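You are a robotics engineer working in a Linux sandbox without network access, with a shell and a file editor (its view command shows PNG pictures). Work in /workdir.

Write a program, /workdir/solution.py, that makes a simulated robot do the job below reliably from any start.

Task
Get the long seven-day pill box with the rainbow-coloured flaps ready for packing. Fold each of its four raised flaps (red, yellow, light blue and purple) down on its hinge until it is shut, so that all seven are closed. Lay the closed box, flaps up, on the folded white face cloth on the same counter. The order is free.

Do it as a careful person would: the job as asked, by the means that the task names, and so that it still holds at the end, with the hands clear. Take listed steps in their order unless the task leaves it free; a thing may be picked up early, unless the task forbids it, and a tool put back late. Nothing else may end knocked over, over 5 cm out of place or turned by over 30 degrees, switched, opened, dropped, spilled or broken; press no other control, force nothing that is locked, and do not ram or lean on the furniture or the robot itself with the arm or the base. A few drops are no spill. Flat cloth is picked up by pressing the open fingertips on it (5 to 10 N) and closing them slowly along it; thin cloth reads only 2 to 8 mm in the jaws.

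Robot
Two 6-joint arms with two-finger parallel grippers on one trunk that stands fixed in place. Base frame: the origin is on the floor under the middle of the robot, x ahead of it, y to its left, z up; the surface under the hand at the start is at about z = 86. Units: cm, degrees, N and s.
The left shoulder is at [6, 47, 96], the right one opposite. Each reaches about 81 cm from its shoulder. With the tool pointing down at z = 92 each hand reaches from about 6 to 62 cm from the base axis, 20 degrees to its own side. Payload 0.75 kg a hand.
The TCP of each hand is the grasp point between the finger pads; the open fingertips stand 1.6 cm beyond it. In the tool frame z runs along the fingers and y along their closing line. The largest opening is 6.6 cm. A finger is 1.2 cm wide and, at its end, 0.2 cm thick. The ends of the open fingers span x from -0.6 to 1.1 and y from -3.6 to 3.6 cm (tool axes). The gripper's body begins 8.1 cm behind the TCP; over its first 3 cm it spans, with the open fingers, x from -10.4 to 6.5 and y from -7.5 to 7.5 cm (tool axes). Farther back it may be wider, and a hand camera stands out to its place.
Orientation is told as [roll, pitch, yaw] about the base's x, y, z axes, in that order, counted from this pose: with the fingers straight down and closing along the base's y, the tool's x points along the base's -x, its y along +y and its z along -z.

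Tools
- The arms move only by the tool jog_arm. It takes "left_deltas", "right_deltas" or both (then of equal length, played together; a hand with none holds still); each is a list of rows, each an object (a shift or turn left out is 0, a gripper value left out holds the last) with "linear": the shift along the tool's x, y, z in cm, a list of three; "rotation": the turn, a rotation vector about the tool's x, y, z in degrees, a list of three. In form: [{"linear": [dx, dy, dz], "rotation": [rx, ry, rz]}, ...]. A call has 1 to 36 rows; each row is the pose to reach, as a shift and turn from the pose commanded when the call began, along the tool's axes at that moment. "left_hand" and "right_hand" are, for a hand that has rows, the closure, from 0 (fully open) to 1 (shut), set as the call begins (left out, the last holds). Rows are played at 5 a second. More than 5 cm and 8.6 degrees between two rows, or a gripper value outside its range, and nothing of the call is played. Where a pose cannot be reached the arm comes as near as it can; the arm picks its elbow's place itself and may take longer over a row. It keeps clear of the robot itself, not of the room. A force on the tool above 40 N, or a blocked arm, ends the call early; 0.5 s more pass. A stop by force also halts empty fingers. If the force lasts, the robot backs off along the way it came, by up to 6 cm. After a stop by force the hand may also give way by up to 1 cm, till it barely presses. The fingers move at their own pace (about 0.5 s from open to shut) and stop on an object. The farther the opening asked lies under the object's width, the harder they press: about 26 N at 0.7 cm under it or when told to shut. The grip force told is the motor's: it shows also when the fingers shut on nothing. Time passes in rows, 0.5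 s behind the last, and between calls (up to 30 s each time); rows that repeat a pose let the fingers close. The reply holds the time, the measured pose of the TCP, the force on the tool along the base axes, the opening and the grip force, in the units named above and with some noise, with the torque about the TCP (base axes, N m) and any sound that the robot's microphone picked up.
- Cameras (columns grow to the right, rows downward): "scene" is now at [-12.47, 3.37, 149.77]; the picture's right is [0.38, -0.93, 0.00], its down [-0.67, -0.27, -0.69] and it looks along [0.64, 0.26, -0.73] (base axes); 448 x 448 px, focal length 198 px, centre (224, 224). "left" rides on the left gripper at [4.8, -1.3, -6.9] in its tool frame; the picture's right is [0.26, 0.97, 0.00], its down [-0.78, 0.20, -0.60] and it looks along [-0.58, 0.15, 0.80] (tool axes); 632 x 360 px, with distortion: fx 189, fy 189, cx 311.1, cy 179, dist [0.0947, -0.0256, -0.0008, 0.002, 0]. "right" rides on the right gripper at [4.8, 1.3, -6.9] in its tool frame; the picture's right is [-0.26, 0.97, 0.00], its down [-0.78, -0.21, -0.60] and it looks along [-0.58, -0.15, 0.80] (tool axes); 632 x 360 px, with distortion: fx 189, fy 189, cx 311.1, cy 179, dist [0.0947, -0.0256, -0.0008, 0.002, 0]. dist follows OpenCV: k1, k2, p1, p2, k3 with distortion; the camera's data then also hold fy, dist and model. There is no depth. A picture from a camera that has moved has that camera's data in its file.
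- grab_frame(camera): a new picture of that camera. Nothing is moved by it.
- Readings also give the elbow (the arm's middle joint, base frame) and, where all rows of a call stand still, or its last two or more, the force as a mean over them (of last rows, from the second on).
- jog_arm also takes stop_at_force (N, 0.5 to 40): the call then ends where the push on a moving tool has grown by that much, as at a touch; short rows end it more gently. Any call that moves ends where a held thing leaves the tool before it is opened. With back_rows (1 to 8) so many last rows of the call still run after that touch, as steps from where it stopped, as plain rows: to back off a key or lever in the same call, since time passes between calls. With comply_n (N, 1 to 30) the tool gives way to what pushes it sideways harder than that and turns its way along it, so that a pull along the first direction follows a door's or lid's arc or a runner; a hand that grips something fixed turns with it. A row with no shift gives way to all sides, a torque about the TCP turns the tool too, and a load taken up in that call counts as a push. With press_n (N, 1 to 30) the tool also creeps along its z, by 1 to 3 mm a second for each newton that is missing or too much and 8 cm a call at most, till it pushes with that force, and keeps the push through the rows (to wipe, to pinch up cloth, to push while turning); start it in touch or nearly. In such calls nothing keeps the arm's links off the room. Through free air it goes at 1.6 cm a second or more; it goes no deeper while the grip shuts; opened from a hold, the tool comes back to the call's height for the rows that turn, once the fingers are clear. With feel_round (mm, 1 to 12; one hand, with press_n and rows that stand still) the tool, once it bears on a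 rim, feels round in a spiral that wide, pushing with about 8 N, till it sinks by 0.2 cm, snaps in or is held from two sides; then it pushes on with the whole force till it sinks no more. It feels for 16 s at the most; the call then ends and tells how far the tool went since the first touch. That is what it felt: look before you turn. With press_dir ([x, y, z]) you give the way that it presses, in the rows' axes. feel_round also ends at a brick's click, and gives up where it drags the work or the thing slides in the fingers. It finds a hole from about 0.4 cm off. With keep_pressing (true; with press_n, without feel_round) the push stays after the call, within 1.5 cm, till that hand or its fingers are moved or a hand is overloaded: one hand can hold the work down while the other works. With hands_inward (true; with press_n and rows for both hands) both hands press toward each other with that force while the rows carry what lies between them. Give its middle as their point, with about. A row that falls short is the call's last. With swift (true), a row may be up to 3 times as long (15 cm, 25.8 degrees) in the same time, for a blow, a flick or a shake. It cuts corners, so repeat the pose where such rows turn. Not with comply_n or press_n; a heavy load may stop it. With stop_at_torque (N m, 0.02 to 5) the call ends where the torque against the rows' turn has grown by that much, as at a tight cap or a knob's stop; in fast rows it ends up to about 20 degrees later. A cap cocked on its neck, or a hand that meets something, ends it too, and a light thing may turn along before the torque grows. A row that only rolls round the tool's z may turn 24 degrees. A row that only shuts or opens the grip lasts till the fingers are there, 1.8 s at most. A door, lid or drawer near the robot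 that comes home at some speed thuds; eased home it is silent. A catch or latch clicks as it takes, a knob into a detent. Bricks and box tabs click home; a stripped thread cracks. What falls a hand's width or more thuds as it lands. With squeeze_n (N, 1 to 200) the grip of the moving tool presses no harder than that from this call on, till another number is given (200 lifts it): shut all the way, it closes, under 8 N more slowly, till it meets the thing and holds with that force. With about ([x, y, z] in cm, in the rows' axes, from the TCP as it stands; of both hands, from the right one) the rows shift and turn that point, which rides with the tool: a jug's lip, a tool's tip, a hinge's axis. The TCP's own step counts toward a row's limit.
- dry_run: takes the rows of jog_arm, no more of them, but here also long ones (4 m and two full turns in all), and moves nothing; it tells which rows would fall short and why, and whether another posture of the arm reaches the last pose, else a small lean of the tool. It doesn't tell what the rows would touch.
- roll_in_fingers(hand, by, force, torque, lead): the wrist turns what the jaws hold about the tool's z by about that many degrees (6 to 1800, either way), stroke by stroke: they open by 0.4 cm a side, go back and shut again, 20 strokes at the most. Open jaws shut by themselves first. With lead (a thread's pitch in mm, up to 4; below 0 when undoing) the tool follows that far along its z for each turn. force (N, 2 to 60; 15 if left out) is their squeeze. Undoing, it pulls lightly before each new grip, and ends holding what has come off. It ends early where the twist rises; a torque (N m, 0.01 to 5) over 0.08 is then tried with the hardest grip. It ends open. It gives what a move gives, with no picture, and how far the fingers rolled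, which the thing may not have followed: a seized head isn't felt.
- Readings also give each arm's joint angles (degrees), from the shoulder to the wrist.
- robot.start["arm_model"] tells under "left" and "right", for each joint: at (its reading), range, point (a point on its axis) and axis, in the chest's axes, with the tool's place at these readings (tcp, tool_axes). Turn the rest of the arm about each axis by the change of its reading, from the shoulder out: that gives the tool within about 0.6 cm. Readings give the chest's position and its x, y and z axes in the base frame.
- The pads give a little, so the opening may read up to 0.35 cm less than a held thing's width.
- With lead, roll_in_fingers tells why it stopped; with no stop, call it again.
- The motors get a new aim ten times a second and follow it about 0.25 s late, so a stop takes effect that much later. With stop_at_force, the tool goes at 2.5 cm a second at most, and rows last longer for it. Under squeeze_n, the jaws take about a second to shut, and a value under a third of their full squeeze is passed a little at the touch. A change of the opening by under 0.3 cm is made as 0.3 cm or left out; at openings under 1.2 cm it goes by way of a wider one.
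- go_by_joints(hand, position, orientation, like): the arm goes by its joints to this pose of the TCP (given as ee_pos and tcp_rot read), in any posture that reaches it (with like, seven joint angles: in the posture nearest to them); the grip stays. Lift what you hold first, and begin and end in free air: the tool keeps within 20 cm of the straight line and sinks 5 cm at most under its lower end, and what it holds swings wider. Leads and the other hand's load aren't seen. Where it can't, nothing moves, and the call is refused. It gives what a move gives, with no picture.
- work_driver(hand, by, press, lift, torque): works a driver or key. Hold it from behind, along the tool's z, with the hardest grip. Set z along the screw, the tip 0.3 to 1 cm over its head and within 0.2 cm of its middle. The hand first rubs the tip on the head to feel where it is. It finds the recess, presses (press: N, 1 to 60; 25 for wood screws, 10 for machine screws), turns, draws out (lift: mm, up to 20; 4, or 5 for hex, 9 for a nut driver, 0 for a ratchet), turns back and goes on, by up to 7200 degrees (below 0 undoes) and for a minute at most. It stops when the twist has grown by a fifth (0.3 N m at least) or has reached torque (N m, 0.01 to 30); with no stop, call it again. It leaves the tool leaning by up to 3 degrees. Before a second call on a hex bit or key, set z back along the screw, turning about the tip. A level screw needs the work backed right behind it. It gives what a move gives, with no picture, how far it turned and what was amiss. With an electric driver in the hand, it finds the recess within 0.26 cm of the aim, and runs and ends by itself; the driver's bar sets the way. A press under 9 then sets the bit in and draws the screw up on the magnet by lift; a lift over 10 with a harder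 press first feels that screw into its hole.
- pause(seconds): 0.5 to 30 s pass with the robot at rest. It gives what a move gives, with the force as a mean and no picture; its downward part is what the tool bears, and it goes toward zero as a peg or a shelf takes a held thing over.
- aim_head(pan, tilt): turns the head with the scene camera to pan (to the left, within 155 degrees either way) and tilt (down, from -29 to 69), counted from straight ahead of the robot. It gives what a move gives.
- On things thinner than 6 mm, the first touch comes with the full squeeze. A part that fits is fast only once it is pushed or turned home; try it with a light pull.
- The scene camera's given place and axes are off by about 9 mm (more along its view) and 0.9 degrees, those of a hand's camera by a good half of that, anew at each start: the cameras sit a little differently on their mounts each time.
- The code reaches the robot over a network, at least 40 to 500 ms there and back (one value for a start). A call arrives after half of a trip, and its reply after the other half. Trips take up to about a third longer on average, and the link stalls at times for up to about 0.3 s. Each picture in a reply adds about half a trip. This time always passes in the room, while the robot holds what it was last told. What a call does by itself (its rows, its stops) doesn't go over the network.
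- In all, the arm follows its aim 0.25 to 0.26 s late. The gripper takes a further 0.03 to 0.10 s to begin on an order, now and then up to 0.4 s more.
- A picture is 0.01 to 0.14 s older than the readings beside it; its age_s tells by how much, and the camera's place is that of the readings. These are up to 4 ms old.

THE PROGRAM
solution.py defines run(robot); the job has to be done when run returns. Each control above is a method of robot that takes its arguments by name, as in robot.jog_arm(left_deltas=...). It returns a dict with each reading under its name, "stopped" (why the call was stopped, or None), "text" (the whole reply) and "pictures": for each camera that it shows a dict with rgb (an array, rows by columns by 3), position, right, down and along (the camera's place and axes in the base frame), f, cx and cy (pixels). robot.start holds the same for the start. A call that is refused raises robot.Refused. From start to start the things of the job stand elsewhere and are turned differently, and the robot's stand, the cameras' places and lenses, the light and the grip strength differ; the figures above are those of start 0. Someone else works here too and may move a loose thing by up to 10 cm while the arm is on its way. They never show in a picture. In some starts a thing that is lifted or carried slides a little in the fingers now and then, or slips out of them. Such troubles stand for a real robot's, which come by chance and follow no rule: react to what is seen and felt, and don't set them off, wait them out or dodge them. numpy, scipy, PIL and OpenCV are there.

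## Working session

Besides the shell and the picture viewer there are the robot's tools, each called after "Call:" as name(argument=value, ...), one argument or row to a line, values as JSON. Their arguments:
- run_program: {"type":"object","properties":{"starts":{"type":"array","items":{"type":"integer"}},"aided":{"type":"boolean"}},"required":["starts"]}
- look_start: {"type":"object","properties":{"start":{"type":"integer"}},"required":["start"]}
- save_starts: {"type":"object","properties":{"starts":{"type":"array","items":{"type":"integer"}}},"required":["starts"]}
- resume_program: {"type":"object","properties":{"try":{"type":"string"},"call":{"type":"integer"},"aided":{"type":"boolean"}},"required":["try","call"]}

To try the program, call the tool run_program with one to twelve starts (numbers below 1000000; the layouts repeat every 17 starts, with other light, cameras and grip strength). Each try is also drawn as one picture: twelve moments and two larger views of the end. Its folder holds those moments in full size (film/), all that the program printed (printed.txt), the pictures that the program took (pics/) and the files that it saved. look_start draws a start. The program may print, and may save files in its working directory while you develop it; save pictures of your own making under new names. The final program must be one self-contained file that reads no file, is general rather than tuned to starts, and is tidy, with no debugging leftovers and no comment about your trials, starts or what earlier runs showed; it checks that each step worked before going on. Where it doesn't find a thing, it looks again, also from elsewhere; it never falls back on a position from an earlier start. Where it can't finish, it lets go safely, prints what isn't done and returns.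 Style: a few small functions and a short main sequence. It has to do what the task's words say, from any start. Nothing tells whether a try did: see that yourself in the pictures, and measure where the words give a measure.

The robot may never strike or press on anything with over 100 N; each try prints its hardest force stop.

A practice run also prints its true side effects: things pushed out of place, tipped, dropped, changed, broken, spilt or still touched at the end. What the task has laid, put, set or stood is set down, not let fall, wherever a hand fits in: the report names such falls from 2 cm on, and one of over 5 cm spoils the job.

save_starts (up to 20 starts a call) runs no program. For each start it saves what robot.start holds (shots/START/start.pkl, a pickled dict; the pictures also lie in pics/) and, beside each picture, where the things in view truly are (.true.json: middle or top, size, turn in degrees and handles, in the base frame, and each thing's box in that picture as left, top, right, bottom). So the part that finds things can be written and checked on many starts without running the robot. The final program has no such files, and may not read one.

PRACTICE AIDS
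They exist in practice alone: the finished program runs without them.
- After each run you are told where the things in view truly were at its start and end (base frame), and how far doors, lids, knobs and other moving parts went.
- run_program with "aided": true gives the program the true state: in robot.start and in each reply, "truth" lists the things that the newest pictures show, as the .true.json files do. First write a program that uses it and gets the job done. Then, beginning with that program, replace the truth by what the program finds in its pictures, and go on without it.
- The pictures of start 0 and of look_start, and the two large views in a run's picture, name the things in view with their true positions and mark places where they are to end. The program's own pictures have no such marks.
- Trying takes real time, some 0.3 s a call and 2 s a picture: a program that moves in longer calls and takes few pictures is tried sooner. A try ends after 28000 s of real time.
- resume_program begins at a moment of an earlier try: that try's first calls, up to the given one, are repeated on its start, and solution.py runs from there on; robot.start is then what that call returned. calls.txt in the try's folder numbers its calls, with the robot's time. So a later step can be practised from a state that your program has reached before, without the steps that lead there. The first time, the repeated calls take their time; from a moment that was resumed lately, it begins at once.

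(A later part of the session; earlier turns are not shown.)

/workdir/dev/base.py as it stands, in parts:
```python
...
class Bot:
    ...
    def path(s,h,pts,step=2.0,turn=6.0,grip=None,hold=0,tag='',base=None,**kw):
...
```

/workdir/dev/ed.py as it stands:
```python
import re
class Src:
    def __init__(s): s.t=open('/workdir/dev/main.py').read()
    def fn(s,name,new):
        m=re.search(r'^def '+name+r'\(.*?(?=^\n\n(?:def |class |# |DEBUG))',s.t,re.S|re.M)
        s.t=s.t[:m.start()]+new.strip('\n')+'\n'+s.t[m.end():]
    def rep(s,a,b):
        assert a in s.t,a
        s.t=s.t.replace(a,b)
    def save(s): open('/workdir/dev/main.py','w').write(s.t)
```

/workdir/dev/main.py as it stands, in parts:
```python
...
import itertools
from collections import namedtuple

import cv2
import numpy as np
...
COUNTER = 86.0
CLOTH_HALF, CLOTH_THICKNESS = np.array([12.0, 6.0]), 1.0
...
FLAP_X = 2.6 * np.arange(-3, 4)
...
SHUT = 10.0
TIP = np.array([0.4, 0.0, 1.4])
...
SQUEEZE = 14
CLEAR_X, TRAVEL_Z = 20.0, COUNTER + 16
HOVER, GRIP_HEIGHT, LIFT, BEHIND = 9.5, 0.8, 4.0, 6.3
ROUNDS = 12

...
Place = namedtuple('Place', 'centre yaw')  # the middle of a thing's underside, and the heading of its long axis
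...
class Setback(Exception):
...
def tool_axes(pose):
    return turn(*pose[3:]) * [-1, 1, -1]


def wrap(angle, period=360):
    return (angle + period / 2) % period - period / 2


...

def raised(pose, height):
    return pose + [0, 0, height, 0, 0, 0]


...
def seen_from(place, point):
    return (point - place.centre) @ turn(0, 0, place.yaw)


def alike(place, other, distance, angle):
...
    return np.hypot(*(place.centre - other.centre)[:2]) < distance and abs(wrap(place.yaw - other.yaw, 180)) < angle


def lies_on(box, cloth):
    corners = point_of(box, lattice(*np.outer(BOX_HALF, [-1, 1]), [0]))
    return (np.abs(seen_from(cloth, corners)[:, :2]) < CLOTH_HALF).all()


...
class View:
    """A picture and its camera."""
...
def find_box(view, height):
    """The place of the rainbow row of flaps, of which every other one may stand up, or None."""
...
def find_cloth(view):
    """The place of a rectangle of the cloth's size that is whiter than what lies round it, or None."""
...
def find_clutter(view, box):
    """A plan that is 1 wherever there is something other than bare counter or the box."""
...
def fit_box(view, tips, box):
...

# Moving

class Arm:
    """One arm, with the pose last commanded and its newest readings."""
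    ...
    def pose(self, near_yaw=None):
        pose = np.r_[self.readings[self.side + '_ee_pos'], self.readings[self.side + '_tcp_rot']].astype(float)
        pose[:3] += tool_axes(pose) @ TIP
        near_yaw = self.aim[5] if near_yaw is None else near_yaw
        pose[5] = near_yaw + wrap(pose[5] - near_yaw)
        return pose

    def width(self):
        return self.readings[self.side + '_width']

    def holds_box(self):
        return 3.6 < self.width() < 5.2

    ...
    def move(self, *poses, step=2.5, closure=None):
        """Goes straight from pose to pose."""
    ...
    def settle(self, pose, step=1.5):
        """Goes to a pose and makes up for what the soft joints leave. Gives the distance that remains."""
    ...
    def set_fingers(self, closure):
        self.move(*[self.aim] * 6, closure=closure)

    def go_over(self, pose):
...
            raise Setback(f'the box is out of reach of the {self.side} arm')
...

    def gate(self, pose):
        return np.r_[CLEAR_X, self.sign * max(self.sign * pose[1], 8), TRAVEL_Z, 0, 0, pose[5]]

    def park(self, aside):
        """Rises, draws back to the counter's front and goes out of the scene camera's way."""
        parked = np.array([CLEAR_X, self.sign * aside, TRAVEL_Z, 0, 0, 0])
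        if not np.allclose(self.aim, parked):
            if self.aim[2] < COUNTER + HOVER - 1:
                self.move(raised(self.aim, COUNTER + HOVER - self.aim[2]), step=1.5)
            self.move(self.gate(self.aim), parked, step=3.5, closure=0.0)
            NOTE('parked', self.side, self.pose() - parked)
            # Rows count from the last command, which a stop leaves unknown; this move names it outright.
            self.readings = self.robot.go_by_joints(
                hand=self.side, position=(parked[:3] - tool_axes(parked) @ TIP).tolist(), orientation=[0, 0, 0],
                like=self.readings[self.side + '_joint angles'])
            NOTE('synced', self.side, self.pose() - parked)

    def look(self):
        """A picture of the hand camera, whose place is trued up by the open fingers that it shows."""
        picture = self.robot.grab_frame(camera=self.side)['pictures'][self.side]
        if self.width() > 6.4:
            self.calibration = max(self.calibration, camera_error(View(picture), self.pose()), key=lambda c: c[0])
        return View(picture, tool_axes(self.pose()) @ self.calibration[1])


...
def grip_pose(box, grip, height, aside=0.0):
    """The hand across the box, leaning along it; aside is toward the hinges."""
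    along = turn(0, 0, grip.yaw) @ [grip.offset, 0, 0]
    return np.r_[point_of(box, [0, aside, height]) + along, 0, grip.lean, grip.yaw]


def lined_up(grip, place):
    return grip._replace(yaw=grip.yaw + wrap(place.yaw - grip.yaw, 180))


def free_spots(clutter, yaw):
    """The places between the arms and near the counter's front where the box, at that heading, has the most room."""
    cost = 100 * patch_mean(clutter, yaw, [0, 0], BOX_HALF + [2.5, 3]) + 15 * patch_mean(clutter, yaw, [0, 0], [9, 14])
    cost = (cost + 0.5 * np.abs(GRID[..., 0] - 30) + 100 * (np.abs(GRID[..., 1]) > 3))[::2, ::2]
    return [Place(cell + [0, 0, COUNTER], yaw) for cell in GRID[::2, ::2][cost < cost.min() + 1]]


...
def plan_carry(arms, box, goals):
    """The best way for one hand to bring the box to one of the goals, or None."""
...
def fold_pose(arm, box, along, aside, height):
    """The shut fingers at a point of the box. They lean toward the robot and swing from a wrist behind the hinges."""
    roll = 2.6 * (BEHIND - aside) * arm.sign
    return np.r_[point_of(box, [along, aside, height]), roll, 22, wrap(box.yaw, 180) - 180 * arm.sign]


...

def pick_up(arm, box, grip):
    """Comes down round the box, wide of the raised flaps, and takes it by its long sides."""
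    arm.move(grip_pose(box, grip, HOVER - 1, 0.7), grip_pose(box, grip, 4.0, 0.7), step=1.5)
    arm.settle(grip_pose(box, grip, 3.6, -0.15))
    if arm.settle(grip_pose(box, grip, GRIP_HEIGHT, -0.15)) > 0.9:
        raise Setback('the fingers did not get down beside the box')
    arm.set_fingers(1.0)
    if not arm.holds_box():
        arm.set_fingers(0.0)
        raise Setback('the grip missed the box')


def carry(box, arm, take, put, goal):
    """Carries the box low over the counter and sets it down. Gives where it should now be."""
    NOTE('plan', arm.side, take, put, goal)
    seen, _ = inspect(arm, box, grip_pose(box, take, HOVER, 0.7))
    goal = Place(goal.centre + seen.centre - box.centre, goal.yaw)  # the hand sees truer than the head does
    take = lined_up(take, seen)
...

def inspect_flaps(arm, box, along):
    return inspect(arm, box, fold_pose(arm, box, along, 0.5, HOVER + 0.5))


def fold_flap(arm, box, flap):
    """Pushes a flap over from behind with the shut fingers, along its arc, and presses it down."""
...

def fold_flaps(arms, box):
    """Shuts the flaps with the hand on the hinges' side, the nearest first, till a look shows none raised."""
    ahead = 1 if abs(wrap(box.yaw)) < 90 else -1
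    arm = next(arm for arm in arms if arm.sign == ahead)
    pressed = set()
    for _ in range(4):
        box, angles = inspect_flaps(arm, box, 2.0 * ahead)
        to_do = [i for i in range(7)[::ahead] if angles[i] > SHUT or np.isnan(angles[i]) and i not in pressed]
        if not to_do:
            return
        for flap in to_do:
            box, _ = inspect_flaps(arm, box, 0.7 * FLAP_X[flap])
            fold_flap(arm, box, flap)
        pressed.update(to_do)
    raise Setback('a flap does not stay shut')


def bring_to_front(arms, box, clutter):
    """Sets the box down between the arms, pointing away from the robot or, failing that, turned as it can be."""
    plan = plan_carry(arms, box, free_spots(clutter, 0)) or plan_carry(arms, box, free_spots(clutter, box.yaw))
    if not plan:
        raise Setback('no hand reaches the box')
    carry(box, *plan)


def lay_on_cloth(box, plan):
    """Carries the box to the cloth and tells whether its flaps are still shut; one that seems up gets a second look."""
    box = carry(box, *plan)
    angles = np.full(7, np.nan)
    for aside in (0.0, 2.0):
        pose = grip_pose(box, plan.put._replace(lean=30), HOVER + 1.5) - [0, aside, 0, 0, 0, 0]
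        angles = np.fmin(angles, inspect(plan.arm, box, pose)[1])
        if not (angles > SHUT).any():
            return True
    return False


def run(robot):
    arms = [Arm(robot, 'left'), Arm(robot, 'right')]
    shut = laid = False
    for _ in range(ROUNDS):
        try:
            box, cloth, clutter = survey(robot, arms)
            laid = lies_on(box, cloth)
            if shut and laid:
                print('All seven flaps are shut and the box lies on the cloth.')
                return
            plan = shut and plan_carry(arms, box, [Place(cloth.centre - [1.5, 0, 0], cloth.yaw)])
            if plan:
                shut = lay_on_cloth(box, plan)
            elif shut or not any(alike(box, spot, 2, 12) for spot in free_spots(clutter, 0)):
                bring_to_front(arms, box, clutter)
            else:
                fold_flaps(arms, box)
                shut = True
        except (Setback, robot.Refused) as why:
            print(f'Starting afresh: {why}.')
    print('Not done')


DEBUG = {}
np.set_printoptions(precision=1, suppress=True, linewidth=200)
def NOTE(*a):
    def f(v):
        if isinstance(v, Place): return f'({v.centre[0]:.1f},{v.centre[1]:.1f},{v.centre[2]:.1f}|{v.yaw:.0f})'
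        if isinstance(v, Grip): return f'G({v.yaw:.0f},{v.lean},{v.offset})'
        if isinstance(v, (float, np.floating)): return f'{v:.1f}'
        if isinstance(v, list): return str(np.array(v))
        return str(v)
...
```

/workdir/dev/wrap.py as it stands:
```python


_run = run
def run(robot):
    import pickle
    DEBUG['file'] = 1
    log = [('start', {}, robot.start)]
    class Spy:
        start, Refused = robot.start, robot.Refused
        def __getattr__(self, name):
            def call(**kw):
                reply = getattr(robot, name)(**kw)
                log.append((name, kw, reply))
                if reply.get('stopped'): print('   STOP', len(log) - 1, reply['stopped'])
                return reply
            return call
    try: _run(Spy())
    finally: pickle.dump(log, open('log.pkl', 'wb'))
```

View /tmp/a.png

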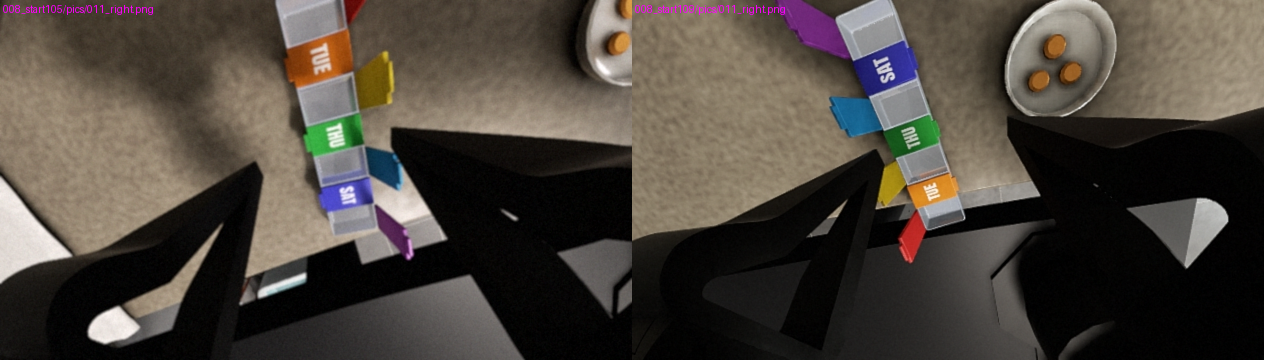

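```bash
cd /workdir && python3 - <<'EOF'
import sys,re; sys.path.insert(0,'dev')
from ed import Src
s=Src()
s.rep('''# Moving

''','''# The robot

class Head:
    """The scene camera, with what the hand cameras have told of its error."""

    def __init__(self, robot):
        self.robot, self.shift = robot, np.zeros(3)

    def look(self, pan, tilt):
        self.robot.aim_head(pan=pan, tilt=tilt)
        return View(self.robot.grab_frame(camera='scene')['pictures']['scene'], self.shift)

    def true_up(self, box, seen):
        """Takes over where a hand has seen the box, and gives the correction. A large one calls for a new survey."""
        miss = (seen.centre - box.centre) * [1, 1, 0]
        if np.linalg.norm(miss) < 6:
            self.shift = self.shift + miss
        if not alike(seen, box, 2.5, 15):
            raise Setback('the box is not where the head saw it')
        return miss


''')
s.rep("return 3.6 < self.width() < 5.2","return 3.6 < self.width() < 5.2 and self.readings[self.side + '_gripper_force'] > 2")
a=s.t.index("    def park(self"); b=s.t.index("    def look(self):")
s.t=s.t[:a]+'''    def park(self, aside):
        """Sets down what it holds, rises, draws back to the counter's front and goes out of the scene camera's way."""
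        parked = np.array([CLEAR_X, self.sign * aside, TRAVEL_Z, 0, 0, 0])
        if np.allclose(self.aim, parked):
            return
        if self.holds_box():
            self.move(at_height(self.aim, COUNTER + GRIP_HEIGHT), step=0.8)
        if self.aim[2] < COUNTER + HOVER - 1:
            self.set_fingers(0.0)
            self.move(at_height(self.aim, COUNTER + HOVER), step=1.5)
        self.move(self.gate(self.aim), parked, step=3.5, closure=0.0)
        # Rows count from the last command, which a stop leaves unknown; this call names it outright.
        self.readings = self.robot.go_by_joints(
            hand=self.side, position=(parked[:3] - tool_axes(parked) @ TIP).tolist(), orientation=[0, 0, 0],
            like=self.readings[self.side + '_joint angles'])

'''+s.t[b:]
s.rep('''def raised(pose, height):
    return pose + [0, 0, height, 0, 0, 0]
''','''def at_height(pose, z):
    return np.r_[pose[:2], z, pose[3:]]
''')
s.fn('survey','''
def survey(head, arms):
    """Parks the hands and finds the box, the cloth and what else is on the counter."""
    for aside, pan, tilt in ((PARKED_Y, 0, 50), (PARKED_Y + 10, -20, 45), (PARKED_Y + 10, 20, 55)):
        for arm in arms:
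            arm.park(aside)
        view = head.look(pan, tilt)
        box, cloth = find_box(view, COUNTER), find_cloth(view)
        if box and cloth and (np.abs(seen_from(cloth, box.centre)[:2]) < CLOTH_HALF).all():
            box = find_box(view, cloth.centre[2])
        if box and cloth:
            NOTE('survey', box, cloth, DEBUG['box'], DEBUG['cloth'], head.shift)
            return box, cloth, find_clutter(view, box)
    raise Setback(f"the {'cloth' if box else 'pill box'} is not to be seen")
''')
s.fn('inspect','''
def inspect(arm, box, pose, within=3.5):
    """Looks at the box from a pose over it. Gives its place and the angles of its flaps."""
    arm.go_over(pose)
    view = arm.look()
    fits = [fit_box(view, arm.pose()[:3], guess) for guess in (box, find_box(view, box.centre[2])) if guess]
    _, seen, angles = max(fits, key=lambda fit: fit[0])
    NOTE('inspect', seen, angles, [f[0] for f in fits], DEBUG['box'], DEBUG['fit'][0][4:6])
    if np.isfinite(angles).sum() < 3 or not alike(seen, box, within, 15):
        raise Setback('the box is no longer where it was seen')
    return seen, angles
''')
s.fn('pick_up','''
def pick_up(arm, box, grip):
    """Comes down round the box, wide of the raised flaps, looks again and takes it by its long sides."""
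    grip = lined_up(grip, box)
    arm.move(grip_pose(box, grip, HOVER - 0.5, 0.7), grip_pose(box, grip, 4.5, 0.7), step=1.5)
    box, _ = inspect(arm, box, arm.aim)
    grip = lined_up(grip, box)
    arm.settle(grip_pose(box, grip, 3.6, -0.15))
    miss = arm.settle(grip_pose(box, grip, GRIP_HEIGHT, -0.15))
    if miss > 0.9:
        raise Setback('the fingers did not get down beside the box')
    arm.set_fingers(1.0)
    NOTE('gripped', miss, arm.width(), arm.readings[arm.side + '_gripper_force'])
    if not arm.holds_box():
        raise Setback('the grip missed the box')
    return box, grip
''')
s.fn('carry','''
def carry(head, box, arm, take, put, goal):
    """Carries the box low over the counter and sets it down. Gives where it should now be."""
    NOTE('plan', arm.side, take, put, goal)
    seen, _ = inspect(arm, box, grip_pose(box, take, HOVER, 0.7), within=6)
    goal = Place(goal.centre + head.true_up(box, seen), goal.yaw)
    box, take = pick_up(arm, seen, take)
    lifted, end = grip_pose(box, take, GRIP_HEIGHT + LIFT), grip_pose(goal, put, GRIP_HEIGHT)
    before = at_height(end - [2, 0, 0, 0, 0, 0], lifted[2])
    arm.move(at_height(arm.aim, arm.aim[2] + 1), lifted, step=1.0)
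    arm.move(lifted + (before - lifted) * [0.3, 0.3, 0, 0, 0, 0], before, step=1.5)
    NOTE('carried', arm.pose() - before, arm.width())
    if not arm.holds_box():
        raise Setback('the box slipped out of the fingers')
    arm.move(at_height(before, end[2] + 1.0), at_height(end, end[2] + 0.6), step=0.8)
    arm.settle(at_height(end, end[2] - 0.2), step=0.5)
    NOTE('set', arm.pose() - end, arm.width(), arm.readings[arm.side + '_wrist_force'])
    arm.set_fingers(0.0)
    arm.move(grip_pose(goal, put, HOVER), step=1.5)
    return Place(goal.centre, box.yaw + put.yaw - take.yaw)
''')
s.fn('inspect_flaps','''
def inspect_flaps(arm, box, along, within=3.5):
    return inspect(arm, box, fold_pose(arm, box, along, 0.5, HOVER + 0.5), within)
''')
s.fn('fold_flaps','''
def fold_flaps(head, arms, box):
    """Shuts the flaps with the hand on the hinges' side, the nearest first, till a look shows none raised."""
    ahead = 1 if abs(wrap(box.yaw)) < 90 else -1
    arm = next(arm for arm in arms if arm.sign == ahead)
    seen, angles = inspect_flaps(arm, box, 2.0 * ahead, within=6)
    head.true_up(box, seen)
    to_do = (angles > SHUT) | (np.arange(7) % 2 == 0)
    for _ in range(3):
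        for flap in np.flatnonzero(to_do)[::ahead]:
            seen, _ = inspect_flaps(arm, seen, 0.7 * FLAP_X[flap])
            fold_flap(arm, seen, flap)
        seen, angles = inspect_flaps(arm, seen, 2.0 * ahead)
        to_do = (angles > SHUT) | (np.isnan(angles) & ~to_do)
        if not to_do.any():
            return
    raise Setback('a flap does not stay shut')
''')
s.rep("def bring_to_front(arms,","def bring_to_front(head, arms,").replace if 0 else None
s.rep("def bring_to_front(arms,","def bring_to_front(head, arms,")
s.rep("def lay_on_cloth(box,","def lay_on_cloth(head, box,")
s.rep("carry(box, *plan)","carry(head, box, *plan)")
s.fn('run','''
def run(robot):
    head, arms = Head(robot), [Arm(robot, 'left'), Arm(robot, 'right')]
    shut = laid = False
    for _ in range(ROUNDS):
        try:
            box, cloth, clutter = survey(head, arms)
            laid = lies_on(box, cloth)
            if shut and laid:
                print('All seven flaps are shut and the box lies on the cloth.')
                return
            to_cloth = shut and plan_carry(arms, box, [Place(cloth.centre - [SHORT_OF_MIDDLE, 0, 0], cloth.yaw)])
            if to_cloth:
                shut = lay_on_cloth(head, box, to_cloth)
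            elif shut or not any(alike(box, spot, 2, 12) for spot in free_spots(clutter, 0)):
                bring_to_front(head, arms, box, clutter)
            else:
                fold_flaps(head, arms, box)
                shut = True
        except (Setback, robot.Refused) as why:
            print(f'Looking again, as {why}.')
            NOTE('SETBACK', why)
    for arm in arms:
        with suppress(Setback, robot.Refused):
            arm.park(PARKED_Y)
    print('Not done:', 'laying the box on the cloth.' if shut else 'shutting the flaps and laying the box on the cloth.')
''')
s.rep("from collections import namedtuple\n","from collections import namedtuple\nfrom contextlib import suppress\n")
s.rep("CLEAR_X, TRAVEL_Z = 20.0, COUNTER + 16","CLEAR_X, PARKED_Y, TRAVEL_Z = 20.0, 38.0, COUNTER + 16\nSHORT_OF_MIDDLE = 1.0")
s.rep("ROUNDS = 12","ROUNDS = 16")
s.save()
EOF
grep -n "raised(" dev/main.py; cat dev/main.py dev/wrap.py > solution.py; python3 -c "import solution"
```

```text
(no output)
```

```bash
cd /workdir && wc -l dev/main.py && cat dev/main.py | sed -n 1,420p
```

```text
584 dev/main.py
"""Shuts the flaps of the seven-day pill box and lays the box on the folded face cloth.

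Lengths are in cm and angles in degrees. A pose is [x, y, z, roll, pitch, yaw] of a hand's fingertips.
The box's own x runs from the red flap to the purple one, and its hinges are on its +y side.
"""
import itertools
from collections import namedtuple
from contextlib import suppress

import cv2
import numpy as np
from scipy.optimize import least_squares
from scipy.spatial.transform import Rotation

COUNTER = 86.0
CLOTH_HALF, CLOTH_THICKNESS = np.array([12.0, 6.0]), 1.0
BOX_HALF, BOX_TOP = np.array([9.2, 2.1]), 2.55
FLAP_X = 2.6 * np.arange(-3, 4)
HINGE = np.array([0.0, 2.1, 2.3])
FLAP_PARTS = [[(-1.2, 1.2), (-4.2, 0.05), (0.0, 0.25)], [(-0.7, 0.7), (-4.56, -4.1), (0.04, 0.2)]]
FLAP_COLOURS = {  # lowest hue, highest hue, least saturation
    'red': (-18, 15, 0.42), 'orange': (15, 45, 0.52), 'yellow': (45, 80, 0.48), 'green': (95, 165, 0.33),
    'light blue': (178, 218, 0.36), 'dark blue': (222, 265, 0.35), 'purple': (268, 338, 0.33)}
SHUT = 10.0

TIP = np.array([0.4, 0.0, 1.4])
WRIST = np.array([0.0, 0.0, -20.0])
HAND_CORNERS = np.array([[-10.4, 3, -9], [-10.4, -3, -9], [6.5, 3, -8], [6.5, -3, -8],
                         [3.5, 7.5, -9], [3.5, -7.5, -9], [-3.5, 7.5, -9], [-3.5, -7.5, -9]])
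FINGER_OUTLINE = np.array([[1.37, 4.2, -0.73], [0.89, 3.3, 1.32], [-0.05, 3.3, 1.32], [-0.72, 3.46, -0.73]])

REACH, MOST_STRAIN = 57.5, 2.2
SQUEEZE = 14
CLEAR_X, PARKED_Y, TRAVEL_Z = 20.0, 38.0, COUNTER + 16
SHORT_OF_MIDDLE = 1.0
HOVER, GRIP_HEIGHT, LIFT, BEHIND = 9.5, 0.8, 4.0, 6.3
ROUNDS = 16

CELL = 0.5
GRID = np.stack(np.meshgrid(np.arange(10, 66, CELL), np.arange(-62, 52, CELL), [0.0], indexing='ij'), -1)[:, :, 0]

Place = namedtuple('Place', 'centre yaw')  # the middle of a thing's underside, and the heading of its long axis
Grip = namedtuple('Grip', 'yaw lean offset')  # the hand's yaw on the box, its lean and its way from the middle
Plan = namedtuple('Plan', 'arm take put goal')


class Setback(Exception):
    """A step did not work: the hands draw back and the counter is looked over again."""


# Geometry

def turn(roll, pitch, yaw):
    return Rotation.from_euler('xyz', [roll, pitch, yaw], degrees=True).as_matrix()


def tool_axes(pose):
    return turn(*pose[3:]) * [-1, 1, -1]


def wrap(angle, period=360):
    return (angle + period / 2) % period - period / 2


def lattice(*values):
    return np.array(list(itertools.product(*values)))


def at_height(pose, z):
    return np.r_[pose[:2], z, pose[3:]]


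def point_of(place, local):
    return place.centre + np.asarray(local) @ turn(0, 0, place.yaw).T


def seen_from(place, point):
    return (point - place.centre) @ turn(0, 0, place.yaw)


def alike(place, other, distance, angle):
    """Whether two places of a long thing agree, whichever way round it lies."""
    return np.hypot(*(place.centre - other.centre)[:2]) < distance and abs(wrap(place.yaw - other.yaw, 180)) < angle


def lies_on(box, cloth):
    corners = point_of(box, lattice(*np.outer(BOX_HALF, [-1, 1]), [0]))
    return (np.abs(seen_from(cloth, corners)[:, :2]) < CLOTH_HALF).all()


# Seeing

class View:
    """A picture and its camera."""

    def __init__(self, picture, shift=0.0):
        self.rgb, self.f = picture['rgb'], picture['f']
        self.origin = np.array(picture['position'], float) + shift
        self.axes = np.array([picture['right'], picture['down'], picture['along']], float).T
        self.lens = np.array([[self.f, 0, picture['cx']], [0, picture.get('fy', self.f), picture['cy']], [0, 0, 1.0]])
        self.dist = np.array(picture.get('dist', np.zeros(5)), float)

    def rays(self, points):
        local = (points - self.origin) @ self.axes
        return local[..., :2] / np.maximum(local[..., 2:], 0.3)

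    def pixels(self, points):
        rays = self.rays(points)
        r2 = np.minimum((rays ** 2).sum(-1, keepdims=True), 3.5)
        bent = rays * (1 + self.dist[0] * r2 + self.dist[1] * r2 ** 2)
        return (bent * self.lens.diagonal()[:2] + self.lens[:2, 2] - 0.5).astype(np.float32)

    def rays_of(self, pixels):
        if not len(pixels):
            return np.zeros((0, 2))
        return cv2.undistortPoints(pixels.reshape(-1, 1, 2) + 0.5, self.lens, self.dist).reshape(-1, 2)

    def plan(self, image, height):
        """The image as seen from straight above, for things at that height."""
        return cv2.remap(image.astype(np.float32), self.pixels(GRID + [0, 0, height]), None, cv2.INTER_LINEAR)


def patch_mean(plan, yaw, centre, half):
    """For a thing at each cell of the plan, turned by yaw: the mean over a rectangle given in its own axes."""
    cells = np.stack(np.mgrid[-32:33, -32:33], -1) * CELL @ turn(0, 0, yaw)[:2, :2]
    kernel = np.clip((half - np.abs(cells - centre)) / CELL + 0.5, 0, 1).prod(-1)
    return cv2.filter2D(plan, -1, (kernel / kernel.sum()).astype(np.float32), borderType=cv2.BORDER_CONSTANT)


def best_place(score_at, yaws, height):
    """The best score over all cells and headings, and where it is."""
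    coarse = max(yaws, key=lambda yaw: score_at(yaw).max())
    score, yaw = max(((score_at(yaw), yaw) for yaw in coarse + np.arange(-5, 6)), key=lambda s: s[0].max())
    return score.max(), Place(GRID.reshape(-1, 3)[score.argmax()] + [0, 0, height], yaw)


def flap_masks(view):
    smooth = cv2.GaussianBlur(view.rgb.astype(np.float32) / 255, (0, 0), 0.6)
    hue, saturation, value = cv2.split(cv2.cvtColor(smooth, cv2.COLOR_RGB2HSV))
    hue = (hue + 20) % 360 - 20
    hue = np.where((hue > 15) & (hue < 60), hue + 12 * (1 - value), hue)  # yellow turns orange in the shade
    return [(hue >= low) & (hue < high) & (saturation > least) & (saturation * value > 0.11)
            for low, high, least in FLAP_COLOURS.values()]


def find_box(view, height):
    """The place of the rainbow row of flaps, of which every other one may stand up, or None."""
    masks = flap_masks(view)
    low, high = ([view.plan(mask, height + z) for mask in masks] for z in (BOX_TOP, 5.0))

    def flap_score(i, yaw):
        share = patch_mean(low[i], yaw, [FLAP_X[i], 0], [1.2, 2.2]).clip(0)
        if i % 2:
            return np.sqrt(share)
        return 0.5 * np.sqrt(np.maximum(share, patch_mean(high[i], yaw, [FLAP_X[i], 2.6], [1.2, 0.8])))

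    score, box = best_place(lambda yaw: sum(flap_score(i, yaw) for i in range(7)), range(-180, 180, 10), height)
    DEBUG['box'] = score
    return box if score > 1.4 else None


def counter_colour(view):
    """The picture's colours over that of the counter, as logarithms."""
    light = np.log(cv2.GaussianBlur(view.rgb.astype(np.float32), (0, 0), 0.7) + 4)
    middle = (np.abs(GRID[..., :2] - [38, -10]) < [10, 25]).all(-1)
    return light - np.median(view.plan(light, COUNTER)[middle], axis=0)


def find_cloth(view):
    """The place of a rectangle of the cloth's size that is whiter than what lies round it, or None."""
    white = view.plan(np.clip(counter_colour(view)[..., 2] / 0.5, 0, 1), COUNTER + CLOTH_THICKNESS / 2)

    def score_at(yaw):
        steps = []
        for outward, half in (([1, 0], [0.75, 5.5]), ([0, 1], [11.5, 0.75])):
            for side in np.array([outward, np.negative(outward)]):
                inner, outer = (patch_mean(white, yaw, side * (CLOTH_HALF + out), half) for out in (-0.75, 0.75))
                steps.append(inner - outer)
        return (steps[0] + steps[1]) / 2 + 2 * np.minimum(steps[2], steps[3])

    score, cloth = best_place(score_at, range(-90, 90, 6), COUNTER + CLOTH_THICKNESS)
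    DEBUG['cloth'] = score
    return cloth if score > 0.9 else None


def find_clutter(view, box):
    """A plan that is 1 wherever there is something other than bare counter or the box."""
    colour = view.plan(counter_colour(view), COUNTER)
    clutter = (np.ptp(colour, axis=-1) > 0.13) | (colour.mean(-1) > 0.4) | (colour.mean(-1) < -0.7)
    for part in (1.0, 0.95, 0.9):
        on_the_way = view.origin + part * (GRID + [0, 0, COUNTER] - view.origin)
        clutter &= (np.abs(seen_from(box, on_the_way)[..., :2]) > BOX_HALF + 1.8).any(-1)
    return np.float32(clutter)


def camera_error(view, pose):
    """How well the open fingers' outline is found, and the hand camera's shift (tool axes) that puts it there."""
    light = np.log(np.clip(cv2.GaussianBlur(view.rgb.max(2).astype(np.float32), (0, 0), 1.0), 15, 120))
    best = np.zeros(3)
    for step, gap in ((0.2, 3.0), (0.04, 1.5)):
        shifts = best + step * lattice(*[range(-9, 10)] * 3)
        score = 0
        for side, part in itertools.product((-1, 1), np.linspace(0.05, 0.95, 10)):
            line = view.pixels(pose[:3] + (FINGER_OUTLINE * [1, side, 1] - TIP - shifts[:, None]) @ tool_axes(pose).T)
            along = np.diff(line, axis=1)
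            across = side * gap * along[..., ::-1] * [-1, 1] / np.linalg.norm(along, axis=2, keepdims=True)
            outer, inner = (cv2.remap(light, np.float32(line[:, :-1] + part * along + aside), None, cv2.INTER_LINEAR)
                            for aside in (across, -across))
            score = score + np.tanh(outer - inner).mean(1) / 20
        best = shifts[score.argmax()]
    return score.max(), best


def flap_outlines(view):
    """For each flap, the rays to the rim of its colour, but for where the fingers or the picture's edge cut it."""
    hidden = cv2.dilate(np.uint8(view.rgb.max(2) < 30), np.ones((7, 7), np.uint8)) > 0
    hidden[:2] = hidden[-2:] = hidden[:, :2] = hidden[:, -2:] = True
    outlines = []
    for mask in flap_masks(view):
        rims = cv2.findContours(np.uint8(mask), cv2.RETR_EXTERNAL, cv2.CHAIN_APPROX_NONE)[0]
        pixels = np.concatenate([np.zeros((0, 2), int)] + [rim[::2, 0] for rim in rims if len(rim) > 16])
        outlines.append(view.rays_of(pixels[~hidden[pixels[:, 1], pixels[:, 0]]]))
    return outlines


def outside(points, corners):
    """How far points lie outside the convex hull of corners; below zero inside."""
    hull = corners[cv2.convexHull(np.float32(corners), returnPoints=False)[:, 0]]
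    normals = (np.roll(hull, -1, 0) - hull)[:, ::-1] * [1, -1]
    normals /= np.linalg.norm(normals, axis=1, keepdims=True) + 1e-9
    return (points @ normals.T - (hull * normals).sum(1)).max(1)


def fit_box(view, tips, box):
    """Fits the flaps' shapes to a hand picture. Gives the support, the box's place and the angles (nan: unseen).

    The unknowns are the place (4), the hand's unread tilt about its fingertips (2) and the angles (7).
    """
    outlines = flap_outlines(view)

    def misfit(x, flap, angle, rays):
        parts = [HINGE + [FLAP_X[flap], 0, 0] + lattice(*part) @ turn(-angle, 0, 0).T for part in FLAP_PARTS]
        parts = [tips + (point_of(Place(x[:3], x[3]), part) - tips) @ turn(x[4], x[5], 0).T for part in parts]
        return view.f * np.min([outside(rays, view.rays(part)) for part in parts], 0) + 0.8

    def best_angles(x, blur, step):
        return np.array([max(range(0, 126, step), key=lambda a: (1 / (1 + (misfit(x, i, a, rays) / blur) ** 2)).sum())
                         for i, rays in enumerate(outlines)], float)

    def residuals(x, near, angles, blur):
        errors = np.concatenate([misfit(x, i, x[6 + i], rays) for i, rays in enumerate(near)]) * 1.5 / blur
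        stiffness = np.where(angles == 0, 3.0, 0.1)
        return np.r_[np.sign(errors) * np.sqrt(np.log1p(errors ** 2)) * blur / 1.5,
                     2 * (x[2] - box.centre[2]), 0.5 * x[4:6], stiffness * (x[6:] - angles)]

    x = np.r_[box.centre, box.yaw, np.zeros(9)]
    for blur in (10.0, 4.0, 1.5):
        angles = best_angles(x, blur, 5)
        angles[angles <= 15] = 0
        x[6:] = angles
        near = [rays[np.abs(misfit(x, i, angles[i], rays)) < 3 * blur] for i, rays in enumerate(outlines)]
        x = least_squares(residuals, x, x_scale=[1] * 3 + [5] * 3 + [20] * 7, max_nfev=12, args=(near, angles, blur)).x
    angles = best_angles(x, 1.5, 2)
    support = np.array([(np.abs(misfit(x, i, angles[i], rays)) < 1.5).sum() for i, rays in enumerate(outlines)])
    DEBUG['fit'] = (x, support, [len(o) for o in outlines], angles)
    return support.sum(), Place(x[:3], x[3]), np.where(support >= 20, angles, np.nan)


# The robot

class Head:
    """The scene camera, with what the hand cameras have told of its error."""

    def __init__(self, robot):
        self.robot, self.shift = robot, np.zeros(3)

    def look(self, pan, tilt):
        self.robot.aim_head(pan=pan, tilt=tilt)
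        return View(self.robot.grab_frame(camera='scene')['pictures']['scene'], self.shift)

    def true_up(self, box, seen):
        """Takes over where a hand has seen the box, and gives the correction. A large one calls for a new survey."""
        miss = (seen.centre - box.centre) * [1, 1, 0]
        if np.linalg.norm(miss) < 6:
            self.shift = self.shift + miss
        if not alike(seen, box, 2.5, 15):
            raise Setback('the box is not where the head saw it')
        return miss


class Arm:
    """One arm, with the pose last commanded and its newest readings."""

    def __init__(self, robot, side):
        self.robot, self.side, self.readings = robot, side, robot.start
        self.sign = 1 if side == 'left' else -1
        self.aim = self.pose(0)
        self.calibration = camera_error(View(robot.start['pictures'][side]), self.aim)

    def pose(self, near_yaw=None):
        pose = np.r_[self.readings[self.side + '_ee_pos'], self.readings[self.side + '_tcp_rot']].astype(float)
        pose[:3] += tool_axes(pose) @ TIP
        near_yaw = self.aim[5] if near_yaw is None else near_yaw
        pose[5] = near_yaw + wrap(pose[5] - near_yaw)
        return pose

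    def width(self):
        return self.readings[self.side + '_width']

    def holds_box(self):
        return 3.6 < self.width() < 5.2 and self.readings[self.side + '_gripper_force'] > 2

    def strain(self, pose):
        """How far a pose lies beyond the arm's reach or its wrist's turn; 0 where it is within them."""
        wrist = pose[:3] + tool_axes(pose) @ (WRIST - TIP) - [6, 47 * self.sign, 96]
        twist = abs(pose[5] - np.degrees(np.arctan2(wrist[1], wrist[0])))
        return max(0, np.linalg.norm(wrist) - REACH) + max(0, twist - 160) / 5

    def row(self, pose):
        start, end = tool_axes(self.aim), tool_axes(pose)
        return {'linear': (start.T @ (pose[:3] - self.aim[:3] - (end - start) @ TIP)).tolist(),
                'rotation': Rotation.from_matrix(start.T @ end).as_rotvec(degrees=True).tolist()}

    def move(self, *poses, step=2.5, closure=None):
        """Goes straight from pose to pose."""
        path = [self.aim]
        for pose in poses:
            change = np.abs(pose - path[-1])
            path += list(np.linspace(path[-1], pose, int(max(np.linalg.norm(change[:3]) / step, change[3:].sum() / 7)) + 2)[1:])
        options = {} if closure is None else {self.side + '_hand': closure, 'squeeze_n': SQUEEZE}
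        for first in range(1, len(path), 24):
            part = path[first:first + 24]
            self.readings = self.robot.jog_arm(**{self.side + '_deltas': [self.row(pose) for pose in part]}, **options)
            self.aim = part[-1]
            if self.readings['stopped'] or np.linalg.norm((self.pose() - self.aim)[:3]) > 4:
                self.aim = self.pose()
                raise Setback(f"the {self.side} arm did not get there ({self.readings['stopped'] or 'it fell short'})")

    def settle(self, pose, step=1.5):
        """Goes to a pose and makes up for what the soft joints leave. Gives the distance that remains."""
        self.move(pose, step=step)
        for _ in range(2):
            error = (pose - self.pose()) * [1, 1, 1, 0, 0, 0]
            if np.linalg.norm(error) > 0.3:
                self.move(pose + np.clip(self.aim - pose + error, -1.2, 1.2))
        return np.linalg.norm((pose - self.pose())[:3])

    def set_fingers(self, closure):
        self.move(*[self.aim] * 6, closure=closure)

    def go_over(self, pose):
        """Goes to a pose over the counter, fingers open. From afar it turns the hand first and comes in from the front."""
        if self.strain(pose) > MOST_STRAIN + 0.6:
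            raise Setback(f'the box is out of reach of the {self.side} arm')
        self.move(*([self.gate(pose)] if self.aim[0] <= CLEAR_X else []), pose, step=3.0, closure=0.0)

    def gate(self, pose):
        return np.r_[CLEAR_X, self.sign * max(self.sign * pose[1], 8), TRAVEL_Z, 0, 0, pose[5]]

    def park(self, aside):
        """Sets down what it holds, rises, draws back to the counter's front and goes out of the scene camera's way."""
        parked = np.array([CLEAR_X, self.sign * aside, TRAVEL_Z, 0, 0, 0])
        if np.allclose(self.aim, parked):
            return
        if self.holds_box():
            self.move(at_height(self.aim, COUNTER + GRIP_HEIGHT), step=0.8)
        if self.aim[2] < COUNTER + HOVER - 1:
            self.set_fingers(0.0)
            self.move(at_height(self.aim, COUNTER + HOVER), step=1.5)
        self.move(self.gate(self.aim), parked, step=3.5, closure=0.0)
        # Rows count from the last command, which a stop leaves unknown; this call names it outright.
        self.readings = self.robot.go_by_joints(
            hand=self.side, position=(parked[:3] - tool_axes(parked) @ TIP).tolist(), orientation=[0, 0, 0],
            like=self.readings[self.side + '_joint angles'])

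    def look(self):
        """A picture of the hand camera, whose place is trued up by the open fingers that it shows."""
        picture = self.robot.grab_frame(camera=self.side)['pictures'][self.side]
        if self.width() > 6.4:
            self.calibration = max(self.calibration, camera_error(View(picture), self.pose()), key=lambda c: c[0])
        return View(picture, tool_axes(self.pose()) @ self.calibration[1])


# Planning

def grip_pose(box, grip, height, aside=0.0):
    """The hand across the box, leaning along it; aside is toward the hinges."""
    along = turn(0, 0, grip.yaw) @ [grip.offset, 0, 0]
    return np.r_[point_of(box, [0, aside, height]) + along, 0, grip.lean, grip.yaw]


def lined_up(grip, place):
    return grip._replace(yaw=grip.yaw + wrap(place.yaw - grip.yaw, 180))


def free_spots(clutter, yaw):
    """The places between the arms and near the counter's front where the box, at that heading, has the most room."""
    cost = 100 * patch_mean(clutter, yaw, [0, 0], BOX_HALF + [2.5, 3]) + 15 * patch_mean(clutter, yaw, [0, 0], [9, 14])
    cost = (cost + 0.5 * np.abs(GRID[..., 0] - 30) + 100 * (np.abs(GRID[..., 1]) > 3))[::2, ::2]
    return [Place(cell + [0, 0, COUNTER], yaw) for cell in GRID[::2, ::2][cost < cost.min() + 1]]


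def grips(arm, place, lean, offset):
    """The grips at a place that the arm can reach, each with a cost that grows as the hand nears the things behind."""
    for half_turns in range(-2, 3):
        grip = Grip(wrap(place.yaw, 180) + 180 * half_turns, lean, offset)
        pose = grip_pose(place, grip, HOVER)
        if arm.strain(pose) < MOST_STRAIN:
            depth = (pose[:3] + (HAND_CORNERS - TIP) @ tool_axes(pose).T)[:, 0].max()
            yield grip, depth + 3 * arm.strain(pose) ** 2 + 0.4 * abs(offset) + max(0.025 * lean, -0.3 * lean)


def plan_carry(arms, box, goals):
    """The best way for one hand to bring the box to one of the goals, or None."""
    plans = [(take_cost + put_cost + 0.03 * abs(take.yaw - put.yaw) + 0.3 * abs(goal.centre[1]), Plan(arm, take, put, goal))
             for arm, lean, offset in itertools.product(arms, (-15, 0, 10, 20), (-2.6, 0, 2.6))
             for take, take_cost in grips(arm, box, lean, offset)
             for goal in goals for put, put_cost in grips(arm, goal, lean, offset) if abs(take.yaw - put.yaw) < 150]
    return min(plans, key=lambda plan: plan[0])[1] if plans else None
```

```bash
cd /workdir && sed -n 420,900p dev/main.py; cat dev/wrap.py; cat dev/n.sh; ls
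```

```text
def fold_pose(arm, box, along, aside, height):
    """The shut fingers at a point of the box. They lean toward the robot and swing from a wrist behind the hinges."""
    roll = 2.6 * (BEHIND - aside) * arm.sign
    return np.r_[point_of(box, [along, aside, height]), roll, 22, wrap(box.yaw, 180) - 180 * arm.sign]


# Steps

def survey(head, arms):
    """Parks the hands and finds the box, the cloth and what else is on the counter."""
    for aside, pan, tilt in ((PARKED_Y, 0, 50), (PARKED_Y + 10, -20, 45), (PARKED_Y + 10, 20, 55)):
        for arm in arms:
            arm.park(aside)
        view = head.look(pan, tilt)
        box, cloth = find_box(view, COUNTER), find_cloth(view)
        if box and cloth and (np.abs(seen_from(cloth, box.centre)[:2]) < CLOTH_HALF).all():
            box = find_box(view, cloth.centre[2])
        if box and cloth:
            NOTE('survey', box, cloth, DEBUG['box'], DEBUG['cloth'], head.shift)
            return box, cloth, find_clutter(view, box)
    raise Setback(f"the {'cloth' if box else 'pill box'} is not to be seen")


def inspect(arm, box, pose, within=3.5):
    """Looks at the box from a pose over it. Gives its place and the angles of its flaps."""
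    arm.go_over(pose)
    view = arm.look()
    fits = [fit_box(view, arm.pose()[:3], guess) for guess in (box, find_box(view, box.centre[2])) if guess]
    _, seen, angles = max(fits, key=lambda fit: fit[0])
    NOTE('inspect', seen, angles, [f[0] for f in fits], DEBUG['box'], DEBUG['fit'][0][4:6])
    if np.isfinite(angles).sum() < 3 or not alike(seen, box, within, 15):
        raise Setback('the box is no longer where it was seen')
    return seen, angles


def pick_up(arm, box, grip):
    """Comes down round the box, wide of the raised flaps, looks again and takes it by its long sides."""
    grip = lined_up(grip, box)
    arm.move(grip_pose(box, grip, HOVER - 0.5, 0.7), grip_pose(box, grip, 4.5, 0.7), step=1.5)
    box, _ = inspect(arm, box, arm.aim)
    grip = lined_up(grip, box)
    arm.settle(grip_pose(box, grip, 3.6, -0.15))
    miss = arm.settle(grip_pose(box, grip, GRIP_HEIGHT, -0.15))
    if miss > 0.9:
        raise Setback('the fingers did not get down beside the box')
    arm.set_fingers(1.0)
    NOTE('gripped', miss, arm.width(), arm.readings[arm.side + '_gripper_force'])
    if not arm.holds_box():
        raise Setback('the grip missed the box')
    return box, grip


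def carry(head, box, arm, take, put, goal):
    """Carries the box low over the counter and sets it down. Gives where it should now be."""
    NOTE('plan', arm.side, take, put, goal)
    seen, _ = inspect(arm, box, grip_pose(box, take, HOVER, 0.7), within=6)
    goal = Place(goal.centre + head.true_up(box, seen), goal.yaw)
    box, take = pick_up(arm, seen, take)
    lifted, end = grip_pose(box, take, GRIP_HEIGHT + LIFT), grip_pose(goal, put, GRIP_HEIGHT)
    before = at_height(end - [2, 0, 0, 0, 0, 0], lifted[2])
    arm.move(at_height(arm.aim, arm.aim[2] + 1), lifted, step=1.0)
    arm.move(lifted + (before - lifted) * [0.3, 0.3, 0, 0, 0, 0], before, step=1.5)
    NOTE('carried', arm.pose() - before, arm.width())
    if not arm.holds_box():
        raise Setback('the box slipped out of the fingers')
    arm.move(at_height(before, end[2] + 1.0), at_height(end, end[2] + 0.6), step=0.8)
    arm.settle(at_height(end, end[2] - 0.2), step=0.5)
    NOTE('set', arm.pose() - end, arm.width(), arm.readings[arm.side + '_wrist_force'])
    arm.set_fingers(0.0)
    arm.move(grip_pose(goal, put, HOVER), step=1.5)
    return Place(goal.centre, box.yaw + put.yaw - take.yaw)


def inspect_flaps(arm, box, along, within=3.5):
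    return inspect(arm, box, fold_pose(arm, box, along, 0.5, HOVER + 0.5), within)


def fold_flap(arm, box, flap):
    """Pushes a flap over from behind with the shut fingers, along its arc, and presses it down."""
    def at(aside, height):
        return fold_pose(arm, box, FLAP_X[flap], aside, height)

    arm.move(at(BEHIND, HOVER), step=1.0, closure=1.0)
    arm.move(at(BEHIND, 5.0), at(1.8, 5.0), at(0.3, 4.2), at(-0.4, 3.2), at(-0.4, BOX_TOP - 1.2), step=0.9)
    NOTE('pressed', flap, seen_from(box, arm.pose()[:3]), arm.readings[arm.side + '_wrist_force'])
    arm.move(at(0.0, HOVER + 0.5), step=2.0)


def fold_flaps(head, arms, box):
    """Shuts the flaps with the hand on the hinges' side, the nearest first, till a look shows none raised."""
    ahead = 1 if abs(wrap(box.yaw)) < 90 else -1
    arm = next(arm for arm in arms if arm.sign == ahead)
    seen, angles = inspect_flaps(arm, box, 2.0 * ahead, within=6)
    head.true_up(box, seen)
    to_do = (angles > SHUT) | (np.arange(7) % 2 == 0)
    for _ in range(3):
        for flap in np.flatnonzero(to_do)[::ahead]:
            seen, _ = inspect_flaps(arm, seen, 0.7 * FLAP_X[flap])
            fold_flap(arm, seen, flap)
        seen, angles = inspect_flaps(arm, seen, 2.0 * ahead)
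        to_do = (angles > SHUT) | (np.isnan(angles) & ~to_do)
        if not to_do.any():
            return
    raise Setback('a flap does not stay shut')


def bring_to_front(head, arms, box, clutter):
    """Sets the box down between the arms, pointing away from the robot or, failing that, turned as it can be."""
    plan = plan_carry(arms, box, free_spots(clutter, 0)) or plan_carry(arms, box, free_spots(clutter, box.yaw))
    if not plan:
        raise Setback('no hand reaches the box')
    carry(head, box, *plan)


def lay_on_cloth(head, box, plan):
    """Carries the box to the cloth and tells whether its flaps are still shut; one that seems up gets a second look."""
    box = carry(head, box, *plan)
    angles = np.full(7, np.nan)
    for aside in (0.0, 2.0):
        pose = grip_pose(box, plan.put._replace(lean=30), HOVER + 1.5) - [0, aside, 0, 0, 0, 0]
        angles = np.fmin(angles, inspect(plan.arm, box, pose)[1])
        if not (angles > SHUT).any():
            return True
    return False


def run(robot):
    head, arms = Head(robot), [Arm(robot, 'left'), Arm(robot, 'right')]
    shut = laid = False
    for _ in range(ROUNDS):
        try:
            box, cloth, clutter = survey(head, arms)
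            laid = lies_on(box, cloth)
            if shut and laid:
                print('All seven flaps are shut and the box lies on the cloth.')
                return
            to_cloth = shut and plan_carry(arms, box, [Place(cloth.centre - [SHORT_OF_MIDDLE, 0, 0], cloth.yaw)])
            if to_cloth:
                shut = lay_on_cloth(head, box, to_cloth)
            elif shut or not any(alike(box, spot, 2, 12) for spot in free_spots(clutter, 0)):
                bring_to_front(head, arms, box, clutter)
            else:
                fold_flaps(head, arms, box)
                shut = True
        except (Setback, robot.Refused) as why:
            print(f'Looking again, as {why}.')
            NOTE('SETBACK', why)
    for arm in arms:
        with suppress(Setback, robot.Refused):
            arm.park(PARKED_Y)
    print('Not done:', 'laying the box on the cloth.' if shut else 'shutting the flaps and laying the box on the cloth.')


DEBUG = {}
np.set_printoptions(precision=1, suppress=True, linewidth=200)
def NOTE(*a):
    def f(v):
        if isinstance(v, Place): return f'({v.centre[0]:.1f},{v.centre[1]:.1f},{v.centre[2]:.1f}|{v.yaw:.0f})'
        if isinstance(v, Grip): return f'G({v.yaw:.0f},{v.lean},{v.offset})'
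        if isinstance(v, (float, np.floating)): return f'{v:.1f}'
        if isinstance(v, list): return str(np.array(v))
        return str(v)
    print(*map(f, a), file=open('notes.txt', 'a') if DEBUG.get('file') else None)


_run = run
def run(robot):
    import pickle
    DEBUG['file'] = 1
    log = [('start', {}, robot.start)]
    class Spy:
        start, Refused = robot.start, robot.Refused
        def __getattr__(self, name):
            def call(**kw):
                reply = getattr(robot, name)(**kw)
                log.append((name, kw, reply))
                if reply.get('stopped'): print('   STOP', len(log) - 1, reply['stopped'])
                return reply
            return call
    try: _run(Spy())
    finally: pickle.dump(log, open('log.pkl', 'wb'))
#!/bin/bash
for d in "$@"; do echo "== $d"; grep -v '^parked\|^synced\|^pressed' runs/$d/notes.txt | cut -c1-120; done
dev
pics
runs
shots
solution.py
start0
tools_sum.py
```

```bash
cd /workdir && cat dev/main.py dev/wrap.py > solution.py && python -c "import solution" && ls runs
```

```text
002_start4
003_start3
004_start1
004_start11
004_start12
004_start15
004_start16
004_start6
004_start7
004_start9
005_start1
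005_start4
005_start6
006_start1
006_start4
008_start102
008_start104
008_start105
008_start108
008_start109
008_start111
008_start112
008_start114
```

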